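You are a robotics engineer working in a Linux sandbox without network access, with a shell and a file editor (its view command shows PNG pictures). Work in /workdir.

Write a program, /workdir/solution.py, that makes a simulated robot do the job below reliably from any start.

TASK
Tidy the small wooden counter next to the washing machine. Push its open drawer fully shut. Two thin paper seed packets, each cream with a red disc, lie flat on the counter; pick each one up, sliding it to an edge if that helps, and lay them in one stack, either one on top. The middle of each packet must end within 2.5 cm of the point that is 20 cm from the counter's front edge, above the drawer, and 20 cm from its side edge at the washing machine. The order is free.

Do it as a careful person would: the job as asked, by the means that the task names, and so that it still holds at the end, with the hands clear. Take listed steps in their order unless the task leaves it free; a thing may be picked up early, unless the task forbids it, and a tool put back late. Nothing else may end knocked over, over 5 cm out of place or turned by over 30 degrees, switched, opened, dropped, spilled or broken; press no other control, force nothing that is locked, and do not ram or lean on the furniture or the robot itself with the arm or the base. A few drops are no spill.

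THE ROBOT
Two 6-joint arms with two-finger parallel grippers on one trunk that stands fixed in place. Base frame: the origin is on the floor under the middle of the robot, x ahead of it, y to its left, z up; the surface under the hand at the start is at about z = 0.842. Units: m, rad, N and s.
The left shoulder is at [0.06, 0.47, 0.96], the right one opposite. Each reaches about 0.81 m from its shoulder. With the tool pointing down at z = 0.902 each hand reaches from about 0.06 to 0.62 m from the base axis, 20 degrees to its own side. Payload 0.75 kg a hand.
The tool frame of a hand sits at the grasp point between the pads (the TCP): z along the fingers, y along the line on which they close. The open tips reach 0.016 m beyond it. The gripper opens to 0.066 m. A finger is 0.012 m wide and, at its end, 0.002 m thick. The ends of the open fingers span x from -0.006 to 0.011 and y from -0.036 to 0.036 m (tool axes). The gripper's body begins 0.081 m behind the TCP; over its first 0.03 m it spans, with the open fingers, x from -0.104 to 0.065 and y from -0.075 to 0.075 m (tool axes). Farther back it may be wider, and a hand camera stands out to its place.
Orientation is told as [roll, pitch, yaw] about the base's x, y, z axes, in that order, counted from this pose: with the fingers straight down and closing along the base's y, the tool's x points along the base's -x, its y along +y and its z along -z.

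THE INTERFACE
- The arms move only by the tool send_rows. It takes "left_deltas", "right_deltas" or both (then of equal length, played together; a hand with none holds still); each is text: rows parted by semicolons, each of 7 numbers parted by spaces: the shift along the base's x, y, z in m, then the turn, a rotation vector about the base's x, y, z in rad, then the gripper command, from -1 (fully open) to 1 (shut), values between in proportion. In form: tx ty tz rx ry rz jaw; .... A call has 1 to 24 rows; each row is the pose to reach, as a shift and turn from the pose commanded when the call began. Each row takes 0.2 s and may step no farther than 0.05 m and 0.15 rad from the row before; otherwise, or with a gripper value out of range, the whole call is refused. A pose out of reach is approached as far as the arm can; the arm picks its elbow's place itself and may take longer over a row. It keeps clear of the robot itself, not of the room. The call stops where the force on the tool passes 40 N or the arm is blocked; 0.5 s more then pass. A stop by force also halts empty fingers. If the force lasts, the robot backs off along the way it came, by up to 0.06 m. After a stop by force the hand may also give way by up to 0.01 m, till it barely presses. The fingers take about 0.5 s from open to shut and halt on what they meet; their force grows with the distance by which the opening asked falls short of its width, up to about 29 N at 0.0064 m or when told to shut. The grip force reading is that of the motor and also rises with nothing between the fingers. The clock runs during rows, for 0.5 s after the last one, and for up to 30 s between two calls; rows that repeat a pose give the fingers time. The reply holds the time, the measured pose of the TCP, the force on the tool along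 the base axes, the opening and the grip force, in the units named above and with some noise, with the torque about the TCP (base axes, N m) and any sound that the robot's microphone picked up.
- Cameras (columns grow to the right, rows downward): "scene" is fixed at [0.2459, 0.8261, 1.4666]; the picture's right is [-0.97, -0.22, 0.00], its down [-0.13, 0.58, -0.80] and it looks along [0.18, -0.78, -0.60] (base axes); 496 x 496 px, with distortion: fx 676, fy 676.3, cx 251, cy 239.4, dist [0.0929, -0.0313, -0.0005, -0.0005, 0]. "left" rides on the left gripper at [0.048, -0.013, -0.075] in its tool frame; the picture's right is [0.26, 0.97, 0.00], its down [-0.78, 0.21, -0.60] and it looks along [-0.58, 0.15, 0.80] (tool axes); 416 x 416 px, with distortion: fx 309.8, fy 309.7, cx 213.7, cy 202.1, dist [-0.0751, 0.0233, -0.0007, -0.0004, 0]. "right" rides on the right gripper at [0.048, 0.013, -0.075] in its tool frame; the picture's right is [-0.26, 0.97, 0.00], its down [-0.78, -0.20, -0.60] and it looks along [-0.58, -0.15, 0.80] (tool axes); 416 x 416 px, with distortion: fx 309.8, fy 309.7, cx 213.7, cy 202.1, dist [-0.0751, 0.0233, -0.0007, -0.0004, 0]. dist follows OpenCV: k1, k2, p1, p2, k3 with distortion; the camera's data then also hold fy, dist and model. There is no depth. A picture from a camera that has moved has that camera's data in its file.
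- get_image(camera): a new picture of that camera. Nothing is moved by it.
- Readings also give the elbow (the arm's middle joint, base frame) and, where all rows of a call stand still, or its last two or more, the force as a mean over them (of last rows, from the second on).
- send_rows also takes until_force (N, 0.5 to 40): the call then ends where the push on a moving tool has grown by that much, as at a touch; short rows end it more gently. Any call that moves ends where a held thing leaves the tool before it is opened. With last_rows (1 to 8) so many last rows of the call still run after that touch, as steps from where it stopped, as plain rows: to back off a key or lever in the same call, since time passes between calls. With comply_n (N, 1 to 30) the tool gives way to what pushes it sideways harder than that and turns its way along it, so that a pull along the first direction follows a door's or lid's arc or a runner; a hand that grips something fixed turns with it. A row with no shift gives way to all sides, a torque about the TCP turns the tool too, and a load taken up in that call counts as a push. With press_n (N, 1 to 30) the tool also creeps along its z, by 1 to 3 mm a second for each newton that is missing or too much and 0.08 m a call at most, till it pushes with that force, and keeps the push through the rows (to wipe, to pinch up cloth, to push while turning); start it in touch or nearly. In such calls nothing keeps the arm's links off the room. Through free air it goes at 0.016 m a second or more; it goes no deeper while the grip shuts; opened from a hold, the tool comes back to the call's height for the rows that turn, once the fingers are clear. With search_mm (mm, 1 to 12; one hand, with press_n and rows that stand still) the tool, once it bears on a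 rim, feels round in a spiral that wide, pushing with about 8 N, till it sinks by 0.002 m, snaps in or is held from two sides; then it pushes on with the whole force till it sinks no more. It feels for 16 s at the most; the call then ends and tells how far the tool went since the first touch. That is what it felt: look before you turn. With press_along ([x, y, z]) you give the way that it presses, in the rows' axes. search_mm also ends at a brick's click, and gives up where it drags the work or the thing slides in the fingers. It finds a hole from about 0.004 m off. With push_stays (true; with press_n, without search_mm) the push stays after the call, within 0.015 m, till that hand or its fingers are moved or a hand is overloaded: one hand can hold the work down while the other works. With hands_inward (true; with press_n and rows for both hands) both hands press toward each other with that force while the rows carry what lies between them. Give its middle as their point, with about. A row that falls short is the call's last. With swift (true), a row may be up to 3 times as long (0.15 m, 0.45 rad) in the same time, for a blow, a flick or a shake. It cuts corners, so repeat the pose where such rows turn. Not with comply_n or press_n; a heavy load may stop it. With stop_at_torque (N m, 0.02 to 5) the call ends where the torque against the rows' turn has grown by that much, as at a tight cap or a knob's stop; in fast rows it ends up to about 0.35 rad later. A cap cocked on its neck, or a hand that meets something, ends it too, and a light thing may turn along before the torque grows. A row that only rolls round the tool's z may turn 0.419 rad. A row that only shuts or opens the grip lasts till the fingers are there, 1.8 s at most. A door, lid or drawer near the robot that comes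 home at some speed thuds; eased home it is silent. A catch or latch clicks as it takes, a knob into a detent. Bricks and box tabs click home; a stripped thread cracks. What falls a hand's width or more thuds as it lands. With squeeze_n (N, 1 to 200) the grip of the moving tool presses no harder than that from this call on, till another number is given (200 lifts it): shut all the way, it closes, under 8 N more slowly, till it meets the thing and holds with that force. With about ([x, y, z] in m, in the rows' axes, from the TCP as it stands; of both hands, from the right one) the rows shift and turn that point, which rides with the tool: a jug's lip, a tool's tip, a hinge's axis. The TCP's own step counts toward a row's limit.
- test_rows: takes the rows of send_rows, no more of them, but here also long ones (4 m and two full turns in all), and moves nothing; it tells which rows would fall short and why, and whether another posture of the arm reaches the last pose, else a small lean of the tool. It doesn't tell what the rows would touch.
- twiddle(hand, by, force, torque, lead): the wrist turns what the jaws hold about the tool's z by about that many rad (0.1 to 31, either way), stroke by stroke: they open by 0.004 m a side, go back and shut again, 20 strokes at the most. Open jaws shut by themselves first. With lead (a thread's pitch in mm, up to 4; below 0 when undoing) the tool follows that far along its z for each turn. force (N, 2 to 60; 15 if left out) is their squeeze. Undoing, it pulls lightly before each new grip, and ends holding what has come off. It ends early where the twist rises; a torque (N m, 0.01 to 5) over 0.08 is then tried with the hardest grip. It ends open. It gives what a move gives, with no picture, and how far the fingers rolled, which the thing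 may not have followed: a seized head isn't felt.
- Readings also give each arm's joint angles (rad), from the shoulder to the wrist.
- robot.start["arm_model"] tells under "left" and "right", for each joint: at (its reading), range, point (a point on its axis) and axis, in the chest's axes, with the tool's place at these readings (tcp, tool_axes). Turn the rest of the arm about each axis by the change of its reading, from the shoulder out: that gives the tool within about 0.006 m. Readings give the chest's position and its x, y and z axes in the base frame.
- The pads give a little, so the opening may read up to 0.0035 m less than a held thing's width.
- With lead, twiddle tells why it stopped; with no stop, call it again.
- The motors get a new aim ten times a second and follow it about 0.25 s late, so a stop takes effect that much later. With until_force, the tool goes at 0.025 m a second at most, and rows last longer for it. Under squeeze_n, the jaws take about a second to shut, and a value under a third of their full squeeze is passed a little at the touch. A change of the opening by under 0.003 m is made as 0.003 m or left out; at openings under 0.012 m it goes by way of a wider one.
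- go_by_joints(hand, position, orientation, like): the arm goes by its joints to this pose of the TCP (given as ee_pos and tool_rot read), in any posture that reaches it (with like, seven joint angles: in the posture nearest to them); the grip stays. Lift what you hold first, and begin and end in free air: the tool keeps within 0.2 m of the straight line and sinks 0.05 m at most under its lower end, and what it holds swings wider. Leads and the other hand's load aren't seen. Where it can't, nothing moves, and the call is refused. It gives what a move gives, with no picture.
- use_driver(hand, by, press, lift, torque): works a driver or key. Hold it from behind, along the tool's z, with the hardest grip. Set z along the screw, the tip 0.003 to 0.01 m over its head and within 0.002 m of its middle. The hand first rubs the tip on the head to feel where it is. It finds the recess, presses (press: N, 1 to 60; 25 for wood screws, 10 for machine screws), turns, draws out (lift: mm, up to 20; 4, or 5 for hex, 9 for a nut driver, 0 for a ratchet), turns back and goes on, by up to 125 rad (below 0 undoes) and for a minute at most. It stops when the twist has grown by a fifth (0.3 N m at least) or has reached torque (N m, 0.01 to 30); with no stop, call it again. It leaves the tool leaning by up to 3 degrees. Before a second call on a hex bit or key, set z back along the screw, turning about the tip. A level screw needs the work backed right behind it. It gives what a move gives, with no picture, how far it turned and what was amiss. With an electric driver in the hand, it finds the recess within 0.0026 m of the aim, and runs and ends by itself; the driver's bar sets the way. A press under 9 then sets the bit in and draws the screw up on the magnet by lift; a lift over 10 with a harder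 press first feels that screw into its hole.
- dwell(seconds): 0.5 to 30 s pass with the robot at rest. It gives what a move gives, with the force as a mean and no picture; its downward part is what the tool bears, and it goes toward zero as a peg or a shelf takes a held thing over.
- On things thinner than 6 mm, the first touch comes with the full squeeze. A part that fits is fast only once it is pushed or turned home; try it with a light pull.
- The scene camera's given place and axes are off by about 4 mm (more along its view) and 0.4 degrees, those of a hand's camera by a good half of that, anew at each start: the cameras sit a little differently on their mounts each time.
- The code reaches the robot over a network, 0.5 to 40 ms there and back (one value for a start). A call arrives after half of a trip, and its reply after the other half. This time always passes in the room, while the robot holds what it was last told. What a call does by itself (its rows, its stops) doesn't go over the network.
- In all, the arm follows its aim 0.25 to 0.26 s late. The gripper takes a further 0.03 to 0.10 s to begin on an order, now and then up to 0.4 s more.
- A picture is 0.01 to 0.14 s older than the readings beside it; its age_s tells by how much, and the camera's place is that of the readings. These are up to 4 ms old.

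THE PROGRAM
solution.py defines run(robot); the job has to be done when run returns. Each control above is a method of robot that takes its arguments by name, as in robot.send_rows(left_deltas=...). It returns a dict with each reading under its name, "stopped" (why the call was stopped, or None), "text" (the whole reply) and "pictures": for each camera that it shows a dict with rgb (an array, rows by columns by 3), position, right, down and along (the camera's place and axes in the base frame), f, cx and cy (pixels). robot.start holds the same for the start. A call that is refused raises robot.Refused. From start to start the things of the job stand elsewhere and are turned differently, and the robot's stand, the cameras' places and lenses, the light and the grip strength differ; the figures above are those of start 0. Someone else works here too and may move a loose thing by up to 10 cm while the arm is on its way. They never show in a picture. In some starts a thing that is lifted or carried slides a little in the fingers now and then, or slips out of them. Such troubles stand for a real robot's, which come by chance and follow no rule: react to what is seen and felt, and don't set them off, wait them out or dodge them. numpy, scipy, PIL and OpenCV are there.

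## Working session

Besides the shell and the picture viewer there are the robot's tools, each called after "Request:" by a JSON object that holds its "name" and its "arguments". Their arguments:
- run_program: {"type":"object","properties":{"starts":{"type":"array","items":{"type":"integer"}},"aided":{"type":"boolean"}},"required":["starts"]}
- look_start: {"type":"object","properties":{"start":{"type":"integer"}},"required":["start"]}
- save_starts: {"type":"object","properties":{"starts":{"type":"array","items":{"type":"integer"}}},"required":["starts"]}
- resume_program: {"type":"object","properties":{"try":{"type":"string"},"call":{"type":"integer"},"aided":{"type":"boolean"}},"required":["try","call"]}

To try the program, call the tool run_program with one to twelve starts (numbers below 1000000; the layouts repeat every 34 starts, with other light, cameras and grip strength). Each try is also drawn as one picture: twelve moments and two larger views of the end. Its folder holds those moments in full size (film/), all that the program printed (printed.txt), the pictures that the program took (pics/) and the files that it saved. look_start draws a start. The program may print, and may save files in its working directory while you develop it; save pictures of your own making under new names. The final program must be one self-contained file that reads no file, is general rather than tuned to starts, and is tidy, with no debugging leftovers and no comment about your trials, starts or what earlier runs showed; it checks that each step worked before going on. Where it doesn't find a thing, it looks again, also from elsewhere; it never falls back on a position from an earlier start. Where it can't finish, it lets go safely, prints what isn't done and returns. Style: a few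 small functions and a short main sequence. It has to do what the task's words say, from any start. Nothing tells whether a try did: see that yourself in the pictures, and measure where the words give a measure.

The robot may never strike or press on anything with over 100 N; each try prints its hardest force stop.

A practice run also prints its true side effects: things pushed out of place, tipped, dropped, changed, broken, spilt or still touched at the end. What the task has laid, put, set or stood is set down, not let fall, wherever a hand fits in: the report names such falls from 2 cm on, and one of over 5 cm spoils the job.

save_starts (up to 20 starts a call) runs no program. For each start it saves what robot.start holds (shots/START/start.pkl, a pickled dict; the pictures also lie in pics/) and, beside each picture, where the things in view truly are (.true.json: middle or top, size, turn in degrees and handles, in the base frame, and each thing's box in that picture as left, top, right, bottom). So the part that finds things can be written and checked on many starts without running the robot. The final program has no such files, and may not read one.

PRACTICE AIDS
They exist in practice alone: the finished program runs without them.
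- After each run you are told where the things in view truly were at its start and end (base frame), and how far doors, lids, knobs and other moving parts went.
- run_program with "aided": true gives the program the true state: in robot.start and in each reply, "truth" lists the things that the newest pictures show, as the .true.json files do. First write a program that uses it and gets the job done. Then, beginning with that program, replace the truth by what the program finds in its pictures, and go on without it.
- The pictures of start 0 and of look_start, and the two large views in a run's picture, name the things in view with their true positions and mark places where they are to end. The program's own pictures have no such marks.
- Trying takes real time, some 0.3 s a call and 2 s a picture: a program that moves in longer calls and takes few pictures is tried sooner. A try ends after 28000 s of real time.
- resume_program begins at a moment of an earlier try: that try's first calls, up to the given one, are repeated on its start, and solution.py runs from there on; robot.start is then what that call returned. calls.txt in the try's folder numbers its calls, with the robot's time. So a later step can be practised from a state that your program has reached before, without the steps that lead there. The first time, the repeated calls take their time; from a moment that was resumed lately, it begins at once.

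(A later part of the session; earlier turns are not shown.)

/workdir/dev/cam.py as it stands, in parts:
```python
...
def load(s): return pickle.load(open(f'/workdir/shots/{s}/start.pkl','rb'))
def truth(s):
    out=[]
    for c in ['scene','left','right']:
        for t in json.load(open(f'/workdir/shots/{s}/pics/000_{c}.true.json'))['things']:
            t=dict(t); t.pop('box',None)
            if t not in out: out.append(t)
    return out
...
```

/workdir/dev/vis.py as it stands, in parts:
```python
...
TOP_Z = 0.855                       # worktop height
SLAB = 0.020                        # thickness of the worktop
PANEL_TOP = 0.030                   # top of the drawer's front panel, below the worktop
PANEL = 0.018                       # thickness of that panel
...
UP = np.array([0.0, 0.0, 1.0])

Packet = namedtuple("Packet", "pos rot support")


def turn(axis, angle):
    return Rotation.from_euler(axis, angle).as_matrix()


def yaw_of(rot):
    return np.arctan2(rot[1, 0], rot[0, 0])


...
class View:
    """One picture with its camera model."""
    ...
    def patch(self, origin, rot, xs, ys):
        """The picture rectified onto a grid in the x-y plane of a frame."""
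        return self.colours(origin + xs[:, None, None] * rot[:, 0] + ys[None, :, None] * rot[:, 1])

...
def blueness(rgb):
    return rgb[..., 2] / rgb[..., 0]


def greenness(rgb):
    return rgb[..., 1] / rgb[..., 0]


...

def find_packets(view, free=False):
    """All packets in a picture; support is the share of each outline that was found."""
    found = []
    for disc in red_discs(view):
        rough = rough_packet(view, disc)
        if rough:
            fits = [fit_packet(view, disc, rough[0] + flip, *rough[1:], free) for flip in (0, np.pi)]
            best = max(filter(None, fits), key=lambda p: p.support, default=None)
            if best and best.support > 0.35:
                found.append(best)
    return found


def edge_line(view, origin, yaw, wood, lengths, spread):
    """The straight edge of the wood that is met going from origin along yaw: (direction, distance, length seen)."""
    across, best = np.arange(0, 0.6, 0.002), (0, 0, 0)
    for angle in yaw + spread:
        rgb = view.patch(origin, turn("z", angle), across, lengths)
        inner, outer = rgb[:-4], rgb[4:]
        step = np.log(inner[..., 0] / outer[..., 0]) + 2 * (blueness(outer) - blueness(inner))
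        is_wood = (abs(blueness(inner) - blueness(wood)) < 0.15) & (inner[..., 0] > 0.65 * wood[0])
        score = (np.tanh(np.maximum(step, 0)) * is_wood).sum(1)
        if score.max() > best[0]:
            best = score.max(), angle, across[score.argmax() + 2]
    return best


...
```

```bash
cd /workdir/dev; python3 - <<'E'
s=open('vis.py').read()
s=s[:s.index("def edge_line")]
s+='''def wood_edge(view, origin, yaw, sideways, wood):
    """Going from origin along yaw: how far off the wood ends in a straight line, and how clear that line is."""
    ahead = np.arange(0, 0.6, 0.001)
    rgb = view.patch(origin, turn("z", yaw), ahead, sideways)
    inner, outer = rgb[:-8], rgb[8:]
    step = np.log(inner[..., 0] / outer[..., 0]) + 2 * (blueness(outer) - blueness(inner))
    is_wood = (abs(blueness(inner) - blueness(wood)) < 0.15) & (inner[..., 0] > 0.65 * wood[0])
    score = gaussian_filter1d((np.tanh(np.maximum(step, 0)) * is_wood).mean(1), 1.5)
    return score.max(), ahead[score.argmax() + 4]


def find_counter(view):
    """The worktop's frame: origin at its front corner by the washing machine, x inward, y toward the machine."""
    rgb = view.patch(TOP_Z * UP, np.eye(3), np.arange(0.5, 0.8, 0.005), np.arange(-0.1, 0.3, 0.005))
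    woody = (blueness(rgb) < 0.7) & (greenness(rgb) > 0.65) & (rgb[..., 0] > 60)
    if woody.mean() < 0.2:
        return None
    wood, inside = np.median(rgb[woody], axis=0), np.array([0.8, 0.05, TOP_Z])
    tries = [(*wood_edge(view, inside, np.pi + yaw, np.arange(-0.35, 0.35, 0.007), wood), yaw)
             for yaw in np.radians(np.arange(-12, 12.1, 0.5))]
    clear_front, distance, yaw = max(tries)
    rot = turn("z", yaw)
    front = inside - distance * rot[:, 0]
    eye = (view.origin - front) @ rot
    front -= rot[:, 0] * min(eye[0], 0) * SLAB / eye[2]     # seen from in front, the slab's lower edge is the outline
    clear_side, distance = wood_edge(view, front, yaw + np.pi / 2, -np.arange(0.02, 0.38, 0.004), wood)
    if min(clear_front, clear_side) < 0.1:
        return None
    return Counter(front + distance * rot[:, 1], rot), clear_front, clear_side


def drawer_gap(view, counter):
    """How far the drawer's inside shows in front of the worktop; None where that can't be seen."""
    out = np.arange(0, 0.36, 0.002)
    rgb = view.patch(counter.corner - PANEL_TOP * UP, counter.rot, -out, -np.arange(0.08, 0.6, 0.005))
    top = np.median(view.patch(counter.corner, counter.rot, np.arange(0.02, 0.2, 0.01), -np.arange(0.02, 0.4, 0.01)), axis=(0, 1))
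    white = ((blueness(rgb) > blueness(top) + 0.2) & (rgb[..., 0] > 0.7 * top[0])).mean(1)
    brown = ((blueness(rgb) < blueness(top) + 0.15) & (rgb[..., 0] > 20)).mean(1)
    return out, white, brown
'''
s=s.replace('Packet = namedtuple("Packet", "pos rot support")','Packet = namedtuple("Packet", "pos rot support")\nCounter = namedtuple("Counter", "corner rot")')
open('vis.py','w').write(s)
E
cat > b.py <<'E'
from vis import *
import cam,time
np.set_printoptions(precision=1,suppress=True,linewidth=200)
E=[]
for s in range(74):
    d=cam.load(s); A=cam.truth(s); T=[t for t in A if t['name']=='seed packet']; top=[t for t in A if t['name']=='folding top'][0]['top']; c0=np.array([top[0]-0.23,top[1]+0.34,0.855])
    v=View(d['pictures']['scene']); P=find_packets(v); t0=time.time(); r=find_counter(v); t0=time.time()-t0
    if r is None: print(s,'none'); continue
    C=r[0]; p=max(P,key=lambda p:p.support); t=min(T,key=lambda t:np.linalg.norm(t['centre']-p.pos))
    e=((p.pos-C.corner)@C.rot-(t['centre']-c0))[:2]*1000
    out,w,b=drawer_gap(v,C); k=np.argmax(w>0.3)
    eye=(v.origin-C.corner)
    E.append(np.r_[e,np.degrees(yaw_of(C.rot)),r[1:],out[k],w.max(),b[:k].mean(),eye[0]/eye[2],eye[1]/eye[2],t0])
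    if abs(e).max()>4 or min(r[1:])<0.25 or abs(out[k]-0.09)>0.008: print(s,e,np.round(E[-1][2:],2).tolist())
E=np.array(E); np.set_printoptions(precision=3); print(len(E),E.mean(0),E.std(0),E.min(0),E.max(0),sep='\n')
print(np.polyfit(E[:,8],E[:,0],1),np.polyfit(E[:,9],E[:,1],1))
E
python3 b.py
```

```text
0 [-52.7   3.6] [4.5, 0.2, 0.13, 0.16, 0.7, 0.83, -0.37, 0.76, 0.29]
1 [-0.4 10. ] [-0.5, 0.49, 0.36, 0.1, 0.84, 0.95, -0.2, -1.74, 0.21]
2 none
4 [1.6 0.8] [0.0, 0.39, 0.25, 0.09, 0.55, 0.66, -0.7, 0.6, 0.2]
8 [ 2.3 -6.5] [0.5, 0.52, 0.34, 0.1, 0.75, 0.98, -0.17, -1.85, 0.22]
11 none
13 [ 1.7 -0.7] [0.5, 0.33, 0.23, 0.09, 0.58, 0.69, -0.73, 0.71, 0.2]
15 [ 2.4 -7.7] [0.0, 0.31, 0.29, 0.1, 1.0, 0.89, -0.18, -1.99, 0.19]
17 [-0.1 -5.1] [0.0, 0.41, 0.54, 0.1, 0.8, 0.92, 0.04, -1.12, 0.21]
19 [-2.6 -1.8] [-0.5, 0.39, 0.35, 0.1, 0.51, 0.76, 0.09, 0.77, 0.21]
21 [ 1.7 -4.3] [0.0, 0.54, 0.59, 0.1, 0.9, 0.89, 0.03, -1.15, 0.21]
25 [1.1 0.4] [0.0, 0.24, 0.54, 0.1, 0.7, 0.75, -0.54, 0.38, 0.2]
27 [-3.6 -0.3] [0.0, 0.36, 0.36, 0.1, 1.0, 0.98, 0.12, 0.79, 0.21]
28 [ 2.3 -0.9] [0.0, 0.21, 0.45, 0.09, 1.0, 0.75, -0.71, 0.41, 0.2]
31 [0.3 4.5] [0.0, 0.33, 0.59, 0.09, 0.75, 0.85, -0.01, -1.28, 0.21]
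32 [0.9 6. ] [0.5, 0.22, 0.34, 0.09, 1.0, 0.96, -0.61, -1.8, 0.21]
33 none
34 [-0.6 -2.6] [0.0, 0.52, 0.4, 0.0, 1.0, 0.85, 0.13, 0.44, 0.22]
35 [-1.8 -1. ] [-0.5, 0.57, 0.43, 0.1, 0.74, 0.83, 0.11, 0.55, 0.21]
36 [1.6 0.4] [0.0, 0.42, 0.22, 0.09, 0.64, 0.77, -0.64, -1.85, 0.19]
53 [-230.5    8.3] [3.0, 0.24, 0.28, 0.34, 0.56, 0.59, -0.33, -1.17, 0.22]
55 [-1.5 -2. ] [0.0, 0.48, 0.38, 0.1, 0.64, 0.94, 0.07, 0.62, 0.2]
56 [ 3.6 -3.8] [-0.5, 0.35, 0.14, 0.09, 0.58, 0.68, -0.65, -1.63, 0.2]
57 [23.8  6.1] [6.0, 0.18, 0.11, 0.09, 0.55, 0.94, -0.28, 0.85, 0.21]
59 [ 4.5 -1.5] [0.5, 0.41, 0.31, 0.1, 0.97, 0.98, -0.79, 0.95, 0.2]
63 [0.9 1.1] [0.0, 0.2, 0.43, 0.09, 0.77, 0.59, -0.74, 0.85, 0.19]
66 [ 3.2 -7.5] [-0.5, 0.47, 0.4, 0.1, 1.0, 0.98, -0.24, -1.4, 0.2]
67 [-1.4 -2.4] [0.0, 0.47, 0.39, 0.1, 1.0, 0.98, 0.1, 0.65, 0.2]
68 [0.2 7. ] [0.0, 0.52, 0.4, 0.09, 1.0, 0.97, 0.03, -1.51, 0.2]
72 [2.1 1. ] [0.5, 0.27, 0.21, 0.1, 0.83, 0.91, -0.68, -1.97, 0.18]
71
[-2.724 -0.291  0.176  0.388  0.399  0.098  0.818  0.847 -0.299 -0.433  0.204]
[28.118  3.175  0.975  0.093  0.117  0.031  0.164  0.125  0.304  1.075  0.013]
[-230.466   -7.688   -0.5      0.176    0.109    0.004    0.452    0.526   -0.794   -2.101    0.183]
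[23.771 10.012  6.     0.57   0.594  0.336  1.     0.991  0.129  1.171  0.29 ]
[-0.92 -3.  ] [-0.102 -0.336]
```

```bash
cd /workdir/dev; cat > c.py <<'E'
from vis import *
import cam,sys
ims=[]
for s in map(int,sys.argv[1:]):
    v=View(cam.load(s)['pictures']['scene'])
    im=v.patch(TOP_Z*UP,np.eye(3),np.arange(0.95,0.2,-0.003),np.arange(0.5,-0.35,-0.003)).clip(0,255).astype(np.uint8); cv2.putText(im,str(s),(2,12),0,0.5,(255,0,0)); ims.append(im)
cv2.imwrite('v.png',np.hstack(ims)[...,::-1])
E
python3 c.py 0 2 11 33 53 57
```

```text
(no output)
```

View /workdir/dev/v.png

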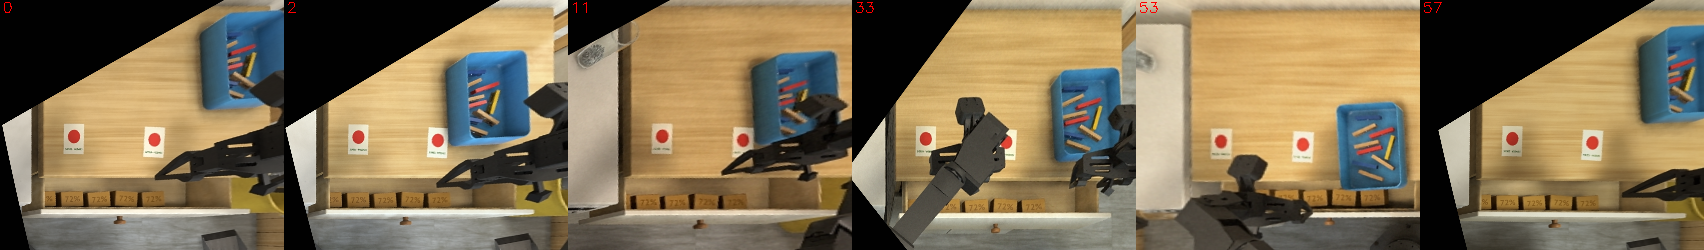

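```bash
cd /workdir/dev; python3 - <<'E'
s=open('vis.py').read()
s=s[:s.index("def wood_edge")]
s=s.replace('''            best = max(filter(None, fits), key=lambda p: p.support, default=None)
''','''            best = max(filter(None, fits), key=lambda p: p.support + 2 * lettering(view, p), default=None)
''')
s=s.replace('''def find_packets(''','''def lettering(view, packet):
    """How much darker the band with the lettering is than the paper beside it: tells the two ends apart."""
    red = view.patch(packet.pos, packet.rot, np.array([-0.032, -0.030, -0.028, -0.020]), np.linspace(-0.02, 0.02, 21))[..., 0]
    shown = red[3] > 0.6 * red[3].max()
    return np.clip(1 - red[:3, shown].mean() / red[3, shown].mean(), 0, 0.2)


def find_packets(''')
s+='''def wood_edge(view, origin, yaw, sideways, wood, shade):
    """Going from origin along yaw: how clearly the wood ends in a straight line, and how far off.

    With shade, wood in shadow counts as beyond the edge."""
    ahead = np.arange(0, 0.6, 0.001)
    rgb = view.patch(origin, turn("z", yaw), ahead, sideways)
    inner, outer = rgb[:-8], rgb[8:]
    step = 2 * (blueness(outer) - blueness(inner)) + shade * np.log(inner[..., 0] / outer[..., 0])
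    valid = (blueness(inner) < blueness(wood) + 0.15) & (inner[..., 0] > wood[0] * (0.65 if shade else 0.1))
    valid &= outer[..., 0] > (10 if shade else 0.6 * wood[0])
    score = gaussian_filter1d((np.tanh(np.maximum(step, 0)) * valid).mean(1), 1.5)
    return score.max(), ahead[score.argmax() + 4]


def find_front(view, drawer):
    """Frame at the corner of the worktop by the washing machine, or of the open drawer's front; x points inward."""
    rgb = view.patch(TOP_Z * UP, np.eye(3), np.arange(0.5, 0.8, 0.005), np.arange(-0.1, 0.3, 0.005))
    woody = (blueness(rgb) < 0.7) & (greenness(rgb) > 0.65) & (rgb[..., 0] > 60)
    if woody.mean() < 0.2:
        return None
    wood, inside = np.median(rgb[woody], axis=0), np.array([0.75, 0.05, TOP_Z - drawer * PANEL_TOP])
    clear_front, distance, yaw = max((*wood_edge(view, inside, np.pi + a, np.arange(-0.35, 0.35, 0.007), wood, not drawer), a)
                                     for a in np.radians(np.arange(-12, 12.1, 0.5)))
    rot = turn("z", yaw)
    eye = (view.origin - inside) @ rot + [distance, 0, 0]
    distance += PANEL if drawer else SLAB * min(eye[0], 0) / eye[2]    # from in front, the slab's lower edge shows
    front = np.r_[(inside - distance * rot[:, 0])[:2], TOP_Z]
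    clear_side, distance = wood_edge(view, front, yaw + np.pi / 2, -np.arange(0.02, 0.38, 0.004) - 0.1 * drawer, wood, True)
    return Front(front + distance * rot[:, 1], rot, clear_front, clear_side) if min(clear_front, clear_side) > 0.05 else None
'''
s=s.replace('Counter = namedtuple("Counter", "corner rot")','Front = namedtuple("Front", "corner rot a b")')
open('vis.py','w').write(s)
E
cat > b.py <<'E'
from vis import *
import cam,time
np.set_printoptions(precision=1,suppress=True,linewidth=200)
E=[]
for s in range(74):
    d=cam.load(s); A=cam.truth(s); T=[t for t in A if t['name']=='seed packet']; top=[t for t in A if t['name']=='folding top'][0]['top']; c0=np.array([top[0]-0.23,top[1]+0.34,0.855])
    v=View(d['pictures']['scene']); P=find_packets(v); C=find_front(v,True)
    if C is None: print(s,'none'); continue
    e=(C.corner-c0)[:2]*1000
    E.append(np.r_[e,np.degrees(yaw_of(C.rot)),C.a,C.b,min(lettering(v,p) for p in P),max(abs(np.degrees(yaw_of(p.rot))) for p in P)])
    if abs(e-[-110,0]).max()>18 or min(C.a,C.b)<0.15: print(s,e,np.round(E[-1][2:],2).tolist())
E=np.array(E); np.set_printoptions(precision=3); print(len(E),E.mean(0),E.std(0),E.min(0),E.max(0),sep='\n')
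E
python3 b.py
```

```text
1 [-89.3 -20.2] [-1.5, 0.31, 0.37, 0.18, 4.07]
8 [-124.    26.5] [0.5, 0.32, 0.33, 0.17, 2.47]
15 [-119.   19.] [0.0, 0.36, 0.29, 0.18, 3.63]
53 [-128.5   13. ] [0.5, 0.24, 0.44, 0.15, 2.86]
56 [-99.1  10.3] [-0.5, 0.38, 0.12, 0.2, 3.78]
66 [-108.   20.] [0.0, 0.42, 0.4, 0.17, 3.51]
74
[-112.62     2.108    0.041    0.408    0.4      0.184    3.107]
[6.642 8.915 0.346 0.106 0.109 0.025 0.558]
[-128.487  -20.231   -1.5      0.177    0.123    0.056    0.719]
[-89.279  26.487   0.5     0.628   0.591   0.2     4.321]
```

```bash
cd /workdir && ls && ls dev runs | head -80 && cat dev/vis.py
```

```text
__pycache__
dev
mk.sh
pics
runs
shots
solution.py
start0
dev:
a.py
b.py
c.py
cam.py
e1.py
e2.py
e3.py
e4.py
e5.py
kin.py
lib.py
m0.png
m1.png
m2.png
mont.py
tab.py
v.png
v1.png
vis.py

runs:
002_start1
004_start0
005_start0
006_start0
007_start1
007_start17
007_start3
008_start3
008_start40
from collections import namedtuple

import cv2
import numpy as np
from scipy.ndimage import gaussian_filter1d
from scipy.optimize import least_squares
from scipy.spatial.transform import Rotation

# The furniture and the packets (m).
TOP_Z = 0.855                       # worktop height
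SLAB = 0.020                        # thickness of the worktop
PANEL_TOP = 0.030                   # top of the drawer's front panel, below the worktop
PANEL = 0.018                       # thickness of that panel
HALF = np.array([0.045, 0.030])     # half length and width of a packet
PAPER = 0.0012                      # its thickness
DISC = np.array([0.0202, 0.0180])   # half axes of the printed disc
DISC_AT = 0.0072                    # the disc's middle, along the packet from its middle
UP = np.array([0.0, 0.0, 1.0])

Packet = namedtuple("Packet", "pos rot support")
Front = namedtuple("Front", "corner rot a b")


def turn(axis, angle):
    return Rotation.from_euler(axis, angle).as_matrix()


def yaw_of(rot):
    return np.arctan2(rot[1, 0], rot[0, 0])


# ---------------------------------------------------------------- seeing

class View:
    """One picture with its camera model."""

    def __init__(self, pic):
        self.rgb = np.asarray(pic["rgb"], np.float32) + 1
        self.origin = np.array(pic["position"], float)
        self.axes = np.array([pic["right"], pic["down"], pic["along"]], float)
        self.focal = np.array([pic["f"], pic.get("fy", pic["f"])])
        self.centre = np.array([pic["cx"], pic["cy"]])
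        self.dist = np.array(pic.get("dist", np.zeros(5)), float)

    def colours(self, points):
        """Colours seen at a 2-D array of points; black outside the picture."""
        local = (points - self.origin) @ self.axes.T
        x, y = np.moveaxis(np.clip(local[..., :2] / np.maximum(local[..., 2:], 1e-6), -1.5, 1.5), -1, 0)
        k1, k2, p1, p2, k3 = self.dist
        r = x * x + y * y
        gain = 1 + r * (k1 + r * (k2 + r * k3))
        u = (x * gain + 2 * p1 * x * y + p2 * (r + 2 * x * x)) * self.focal[0] + self.centre[0]
        v = (y * gain + 2 * p2 * x * y + p1 * (r + 2 * y * y)) * self.focal[1] + self.centre[1]
        return cv2.remap(self.rgb, u.astype(np.float32), v.astype(np.float32), cv2.INTER_LINEAR,
                         borderValue=(1, 1, 1))

    def patch(self, origin, rot, xs, ys):
        """The picture rectified onto a grid in the x-y plane of a frame."""
        return self.colours(origin + xs[:, None, None] * rot[:, 0] + ys[None, :, None] * rot[:, 1])

    def on_top(self, pixels):
        """Where the rays through these pixels meet the worktop's plane."""
        flat = ((np.asarray(pixels, float) - self.centre) / self.focal).reshape(-1, 1, 2)
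        flat = cv2.undistortPoints(flat, np.eye(3), self.dist).reshape(-1, 2)
        rays = np.c_[flat, np.ones(len(flat))] @ self.axes
        return self.origin + rays * ((TOP_Z + PAPER - self.origin[2]) / np.minimum(rays[:, 2:], -1e-6))


def blueness(rgb):
    return rgb[..., 2] / rgb[..., 0]


def greenness(rgb):
    return rgb[..., 1] / rgb[..., 0]


def is_red(rgb):
    return (greenness(rgb) < 0.52) & (rgb[..., 2] > 0.6 * rgb[..., 1]) & (rgb[..., 0] > 60)


def red_discs(view):
    """Middles of the red patches that could be a packet's disc."""
    found = []
    for contour in cv2.findContours(is_red(view.rgb).astype(np.uint8), cv2.RETR_EXTERNAL, cv2.CHAIN_APPROX_NONE)[0]:
        rim = np.clip(view.on_top(contour.reshape(-1, 2))[:, :2], -9, 9).astype(np.float32)
        middle, radius = cv2.minEnclosingCircle(rim)
        if 0.012 < radius < 0.035 and cv2.contourArea(rim) > 0.3 * np.pi * radius ** 2:
            found.append(np.r_[middle, TOP_Z + PAPER])
    return found


def packet_outline():
    """Points on a packet's rim and disc, their outward normals, and which lie on the disc."""
    rim = [([u, s * HALF[1], 0], [0, s, 0]) for s in (1, -1) for u in np.linspace(-0.04, 0.04, 21)]
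    rim += [([s * HALF[0], v, 0], [s, 0, 0]) for s in (1, -1) for v in np.linspace(-0.025, 0.025, 14)]
    spokes = [turn("z", a)[:, 0] for a in np.radians(np.arange(0, 360, 10))]
    disc = [([DISC_AT, 0, 0] + np.r_[DISC, 0] * d, d) for d in spokes]
    points, normals = np.array(rim + disc).transpose(1, 0, 2)
    return points, normals, np.arange(len(points)) >= len(rim)


POINTS, NORMALS, ON_DISC = packet_outline()


def rough_packet(view, disc):
    """The likeliest yaw of the paper round a disc, and the blueness of paper and wood there."""
    grid = np.linspace(-0.08, 0.08, 81)
    rgb = view.patch(disc, np.eye(3), grid, grid)
    x, y = np.meshgrid(grid, grid, indexing="ij")
    blue, away = blueness(rgb), np.hypot(x, y)
    lit = (rgb[..., 0] > 0.45 * rgb[40, 40, 0]) & (greenness(rgb) > 0.62)
    if min((lit & (away < 0.032)).sum(), (lit & (away > 0.055)).sum()) < 30:
        return None
    paper, wood = np.median(blue[lit & (away < 0.032)]), np.percentile(blue[lit & (away > 0.055)], 20)
    if paper < wood + 0.12:
        return None
    likeness = lit * (np.clip((blue - wood) / (paper - wood), 0, 1) - 0.5)

    def cover(a):
        u, v = x * np.cos(a) + y * np.sin(a), y * np.cos(a) - x * np.sin(a)
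        return likeness[(abs(u + DISC_AT) < HALF[0]) & (abs(v) < HALF[1])].sum()

    return max(np.radians(np.arange(0, 360, 4)), key=cover), paper, wood


def outline_edges(view, pos, rot, reach, paper, wood):
    """Which outline points have their colour step within reach, and where those steps are."""
    steps = np.linspace(-reach, reach, 41)
    rgb = view.colours((POINTS[:, None] + NORMALS[:, None] * steps[:, None]) @ rot.T + pos)
    inner, outer = rgb[:, :4].mean(1), rgb[:, -4:].mean(1)
    rim = (abs(blueness(inner) - paper) < 0.4 * (paper - wood)) & (abs(blueness(outer) - wood) < 0.45 * (paper - wood))
    good = np.where(ON_DISC, is_red(inner) & (greenness(outer) > 0.8), rim & (inner[:, 2] > outer[:, 2]))
    good &= rgb[..., 0].min(1) > np.maximum(30, 0.45 * rgb[..., 0].max(1))
    which = np.flatnonzero(good)
    level = np.where(ON_DISC[:, None], rgb[..., 1], rgb[..., 2])[which]
    start, end = level[:, :4].mean(1, keepdims=True), level[:, -4:].mean(1, keepdims=True)
    share = np.clip(((level - end) / (start - end) - 0.5) * 3 + 0.5, 0, 1)
    offset = (share.mean(1) - 0.5) * 41 * (steps[1] - steps[0])
    return which, (POINTS[which] + NORMALS[which] * offset[:, None]) @ rot.T + pos


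def fit_packet(view, disc, yaw, paper, wood, free):
    """Fit the packet's outline. With free, its height and tilt too, which absorb a hand camera's errors."""
    def pose(x):
        z, roll, pitch = x[3:] if free else (0, 0, 0)
        return np.r_[x[:2], disc[2] + z], turn("xy", [roll, pitch]) @ turn("z", x[2])

    def misfit(x, which, seen):
        pos, rot = pose(x)
        eye, rays = (view.origin - pos) @ rot, (seen - view.origin) @ rot
        drop = PAPER * (~ON_DISC[which] & (((eye - POINTS[which]) * NORMALS[which]).sum(1) > 0))
        hit = eye - rays * ((eye[2] + drop) / rays[:, 2])[:, None]
        off_disc = (np.linalg.norm((hit[:, :2] - [DISC_AT, 0]) / DISC, axis=1) - 1) * DISC.mean()
        off_rim = ((hit - POINTS[which]) * NORMALS[which]).sum(1)
        return np.r_[np.where(ON_DISC[which], off_disc, off_rim) / 0.0005, x[4:] / 0.06]

    x = np.r_[(disc - turn("z", yaw)[:, 0] * DISC_AT)[:2], yaw, [0, 0, 0] if free else []]
    for reach in (0.010, 0.008, 0.006, 0.005):
        which, seen = outline_edges(view, *pose(x), reach, paper, wood)
        if min(ON_DISC[which].sum(), (~ON_DISC[which]).sum()) < 8:
            return None
        fit = least_squares(misfit, x, args=(which, seen), loss="soft_l1", x_scale="jac", max_nfev=15)
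        x = fit.x
    return Packet(*pose(x), np.sum(abs(fit.fun[:len(which)]) < 2.5) / len(POINTS))


def lettering(view, packet):
    """How much darker the band with the lettering is than the paper beside it: tells the two ends apart."""
    red = view.patch(packet.pos, packet.rot, np.array([-0.032, -0.030, -0.028, -0.020]), np.linspace(-0.02, 0.02, 21))[..., 0]
    shown = red[3] > 0.6 * red[3].max()
    return np.clip(1 - red[:3, shown].mean() / red[3, shown].mean(), 0, 0.2)


def find_packets(view, free=False):
    """All packets in a picture; support is the share of each outline that was found."""
    found = []
    for disc in red_discs(view):
        rough = rough_packet(view, disc)
        if rough:
            fits = [fit_packet(view, disc, rough[0] + flip, *rough[1:], free) for flip in (0, np.pi)]
            best = max(filter(None, fits), key=lambda p: p.support + 2 * lettering(view, p), default=None)
            if best and best.support > 0.35:
                found.append(best)
    return found


def wood_edge(view, origin, yaw, sideways, wood, shade):
    """Going from origin along yaw: how clearly the wood ends in a straight line, and how far off.

    With shade, wood in shadow counts as beyond the edge."""
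    ahead = np.arange(0, 0.6, 0.001)
    rgb = view.patch(origin, turn("z", yaw), ahead, sideways)
    inner, outer = rgb[:-8], rgb[8:]
    step = 2 * (blueness(outer) - blueness(inner)) + shade * np.log(inner[..., 0] / outer[..., 0])
    valid = (blueness(inner) < blueness(wood) + 0.15) & (inner[..., 0] > wood[0] * (0.65 if shade else 0.1))
    valid &= outer[..., 0] > (10 if shade else 0.6 * wood[0])
    score = gaussian_filter1d((np.tanh(np.maximum(step, 0)) * valid).mean(1), 1.5)
    return score.max(), ahead[score.argmax() + 4]


def find_front(view, drawer):
    """Frame at the corner of the worktop by the washing machine, or of the open drawer's front; x points inward."""
    rgb = view.patch(TOP_Z * UP, np.eye(3), np.arange(0.5, 0.8, 0.005), np.arange(-0.1, 0.3, 0.005))
    woody = (blueness(rgb) < 0.7) & (greenness(rgb) > 0.65) & (rgb[..., 0] > 60)
    if woody.mean() < 0.2:
        return None
    wood, inside = np.median(rgb[woody], axis=0), np.array([0.75, 0.05, TOP_Z - drawer * PANEL_TOP])
    clear_front, distance, yaw = max((*wood_edge(view, inside, np.pi + a, np.arange(-0.35, 0.35, 0.007), wood, not drawer), a)
                                     for a in np.radians(np.arange(-12, 12.1, 0.5)))
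    rot = turn("z", yaw)
    eye = (view.origin - inside) @ rot + [distance, 0, 0]
    distance += PANEL if drawer else SLAB * min(eye[0], 0) / eye[2]    # from in front, the slab's lower edge shows
    front = np.r_[(inside - distance * rot[:, 0])[:2], TOP_Z]
    clear_side, distance = wood_edge(view, front, yaw + np.pi / 2, -np.arange(0.02, 0.38, 0.004) - 0.1 * drawer, wood, True)
    return Front(front + distance * rot[:, 1], rot, clear_front, clear_side) if min(clear_front, clear_side) > 0.05 else None
```

```bash
cd /workdir && cat dev/lib.py && cat dev/kin.py && cat dev/e5.py && cat dev/mont.py && cat mk.sh
```

```text
import numpy as np, cv2, pickle, time
from scipy.spatial.transform import Rotation as Rot
np.set_printoptions(precision=4, suppress=True, linewidth=200)
DOWN = np.diag([-1.0, 1.0, -1.0])
def rot_of(rpy): return Rot.from_euler('xyz', rpy).as_matrix() @ DOWN
def rpy_of(R): return Rot.from_matrix(R @ DOWN).as_euler('xyz')
def Rz(d): return Rot.from_euler('z', d, degrees=True).as_matrix()
def Ry(d): return Rot.from_euler('y', d, degrees=True).as_matrix()
def Rx(d): return Rot.from_euler('x', d, degrees=True).as_matrix()
def aim(heading, dip, roll=0):
    """fingers point toward heading (deg), dip deg below level; roll 0: closing level"""
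    return Rz(heading) @ Ry(dip - 90) @ DOWN @ Rz(roll)
LOG = []
class Hand:
    def __init__(s, robot, side):
        s.robot, s.side, s.jaw = robot, side, -1.0
        s.take(robot.start)
        s.jaw = 1 - 2 * min(1, s.r[side + '_opening'] / 0.066)
    def take(s, r):
        s.r = r
        s.p = np.array(r[s.side + '_ee_pos'], float); s.R = rot_of(r[s.side + '_tool_rot'])
        s.F = np.array(r[s.side + '_contact_force'], float)
        s.q = np.array(r[s.side + '_joint angles'])
        s.open = r[s.side + '_opening']
    def rows(s, dp, dr, jaw, step=0.04, turn=0.12, hold=0):
        n = max(1, int(np.ceil(max(np.linalg.norm(dp) / step, np.linalg.norm(dr) / turn))))
        return [np.r_[dp * k / n, dr * k / n, jaw] for k in list(range(1, n + 1)) + [n] * hold]
    def send(s, rows, **kw):
        txt = '; '.join(' '.join(f'{v:.5f}' for v in r) for r in rows)
        r = s.robot.send_rows(**{s.side + '_deltas': txt}, **kw); s.take(r); s.jaw = rows[-1][6]
        return r
    def shift(s, dp, dr=(0, 0, 0), jaw=None, step=0.04, turn=0.12, hold=0, **kw):
        dp = np.array(dp, float); dr = np.array(dr, float); jaw = s.jaw if jaw is None else jaw
        n = max(1, int(np.ceil(max(np.linalg.norm(dp) / step, np.linalg.norm(dr) / turn))))
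        parts = int(np.ceil(n / (24 - hold)))
        for i in range(parts):
            r = s.send(s.rows(dp / parts, dr / parts, jaw, step * 1.0001, turn * 1.0001, hold if i == parts - 1 else 0), **kw)
            if r['stopped']: break
        return r
    def go(s, p=None, R=None, jaw=None, **kw):
        dp = np.zeros(3) if p is None else np.array(p) - s.p
        dr = np.zeros(3) if R is None else Rot.from_matrix(R @ s.R.T).as_rotvec()
        return s.shift(dp, dr, jaw, **kw)
    def test(s, p, R):
        rows = [np.r_[np.array(p) - s.p, Rot.from_matrix(R @ s.R.T).as_rotvec(), s.jaw]]
        txt = '; '.join(' '.join(f'{v:.5f}' for v in r) for r in rows)
        return s.robot.test_rows(**{s.side + '_deltas': txt})['text']
    def show(s, tag=''):
        z = s.R[:, 2]
        print(f"{tag:14s} t={s.r['time']:.1f} p={s.p} head={np.degrees(np.arctan2(z[1], z[0])):.1f} dip={np.degrees(np.arcsin(-z[2])):.1f} xz={np.degrees(np.arcsin(s.R[2,0])):.1f} F={s.F} open={s.open} gf={s.r[s.side+'_gripper_force']} q={s.q[[0,1,3,4,5,6]]} stop={s.r['stopped']}")
def things(r, name):
    t = r.get('truth'); t = t['things'] if isinstance(t, dict) else t
    return [x for x in (t or []) if x['name'] == name]
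def packets(robot, cam='scene'):
    r = robot.get_image(camera=cam)
    ps = things(r, 'seed packet')
    for p in ps: print('   packet', p['centre'], p['own_corners'], p.get('lies_open'))
    return ps
def extra(h): print('     ', [l for l in h.r['text'].split('\n') if not l.startswith(('left','right','chest','time'))])
def settle(h, p, R, tol=0.002, n=4, **kw):
    for i in range(n):
        h.go(p, R, **kw)
        if np.linalg.norm(h.p - p) < tol: break
    return i + 1
DATA = []
def snap(robot, h, tag, cam=None):
    cam = cam or h.side
    r = robot.get_image(camera=cam)
    DATA.append(dict(tag=tag, pic=r['pictures'][cam], p=h.p, R=h.R, q=h.q, truth=r.get('truth')))
    return r
def dump(): pickle.dump(DATA, open('data.pkl', 'wb'))
import numpy as np
from scipy.spatial.transform import Rotation
JO=[0,1,3,4,5,6]
class Kin:
    def __init__(s,m,chest=np.array([0,0,0.96])):
        s.at=np.array(m['at'])[JO]; s.pt=np.array(m['point'])[JO]+chest; ax=np.array(m['axis'])[JO]; s.ax=ax/np.linalg.norm(ax,axis=1)[:,None]
        s.tcp=np.array(m['tcp'])+chest; s.R=Rotation.from_matrix(np.array(m['tool_axes']).T).as_matrix()
    def fk(s,q):
        R=np.eye(3); t=np.zeros(3); P=[];A=[]
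        for p,a,d in zip(s.pt,s.ax,q-s.at):
            P.append(R@p+t); A.append(R@a)
            T=Rotation.from_rotvec(a*d).as_matrix(); t=t+R@(p-T@p); R=R@T
        tcp=R@s.tcp+t; P=np.array(P);A=np.array(A)
        return tcp,R@s.R,np.vstack([np.cross(A,tcp-P).T,A.T])
    def ik(s,p,R,q):
        q=q.copy()
        for i in range(20):
            a,B,J=s.fk(q); e=np.r_[p-a,Rotation.from_matrix(R@B.T).as_rotvec()]
            q+=np.linalg.solve(J.T@J+1e-6*np.eye(6),J.T@e)
        return q
def run(robot):
    L = Hand(robot, 'left'); Rr = Hand(robot, 'right')
    rec = []; cp, cR = L.p.copy(), L.R.copy()
    rng = np.random.default_rng(0)
    def cmd(p, R, **kw):
        nonlocal cp, cR
        L.shift(np.array(p) - cp, Rot.from_matrix(R @ cR.T).as_rotvec(), **kw); cp, cR = np.array(p, float), R
        rec.append(dict(cp=cp, cR=cR, p=L.p, R=L.R, q=L.q, F=L.F, T=L.r['left_torque'], stop=L.r['stopped']))
    Rr.go([0.15, -0.2, 1.0], aim(70, 90))
    for c, R in [([0.55, 0.25, 0.96], aim(0, 50, 90)), ([0.42, 0.25, 0.96], aim(0, 25, 90)), ([0.55, 0.02, 0.96], aim(-20, 45, 90)), ([0.42, 0.02, 0.96], aim(0, 25, 90))]:
        cmd(c, R)
        for k in range(14):
            cmd(np.array(c) + rng.uniform(-0.03, 0.03, 3), Rot.from_rotvec(rng.uniform(-0.05, 0.05, 3)).as_matrix() @ R, step=0.01)
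            if k == 5: cmd(cp, cR, hold=10)
    pickle.dump((robot.start['arm_model'], rec), open('data.pkl', 'wb'))
import sys,glob,cv2,numpy as np,os
# usage: mont.py dir pattern [cols] [size] [first] [last]
d=sys.argv[1]; pat=sys.argv[2]; cols=int(sys.argv[3]) if len(sys.argv)>3 else 4; sz=int(sys.argv[4]) if len(sys.argv)>4 else 416
fs=sorted(glob.glob(f'/workdir/runs/{d}*/pics/{pat}.png'))
a=int(sys.argv[5]) if len(sys.argv)>5 else 0; b=int(sys.argv[6]) if len(sys.argv)>6 else len(fs)
fs=fs[a:b]; ims=[]
for f in fs:
    im=cv2.resize(cv2.imread(f),(sz,sz),interpolation=cv2.INTER_AREA); cv2.putText(im,f.split('/')[-3][:3]+' '+os.path.basename(f)[:-4],(2,12),0,0.45,(0,255,0)); ims.append(im)
while len(ims)%cols: ims.append(np.zeros_like(ims[0]))
cv2.imwrite('/workdir/dev/v.png',np.vstack([np.hstack(ims[i:i+cols]) for i in range(0,len(ims),cols)])); print([os.path.basename(f) for f in fs])
#!/bin/bash
cd /workdir; cat dev/lib.py dev/$1.py > solution.py; python3 -m py_compile solution.py
```

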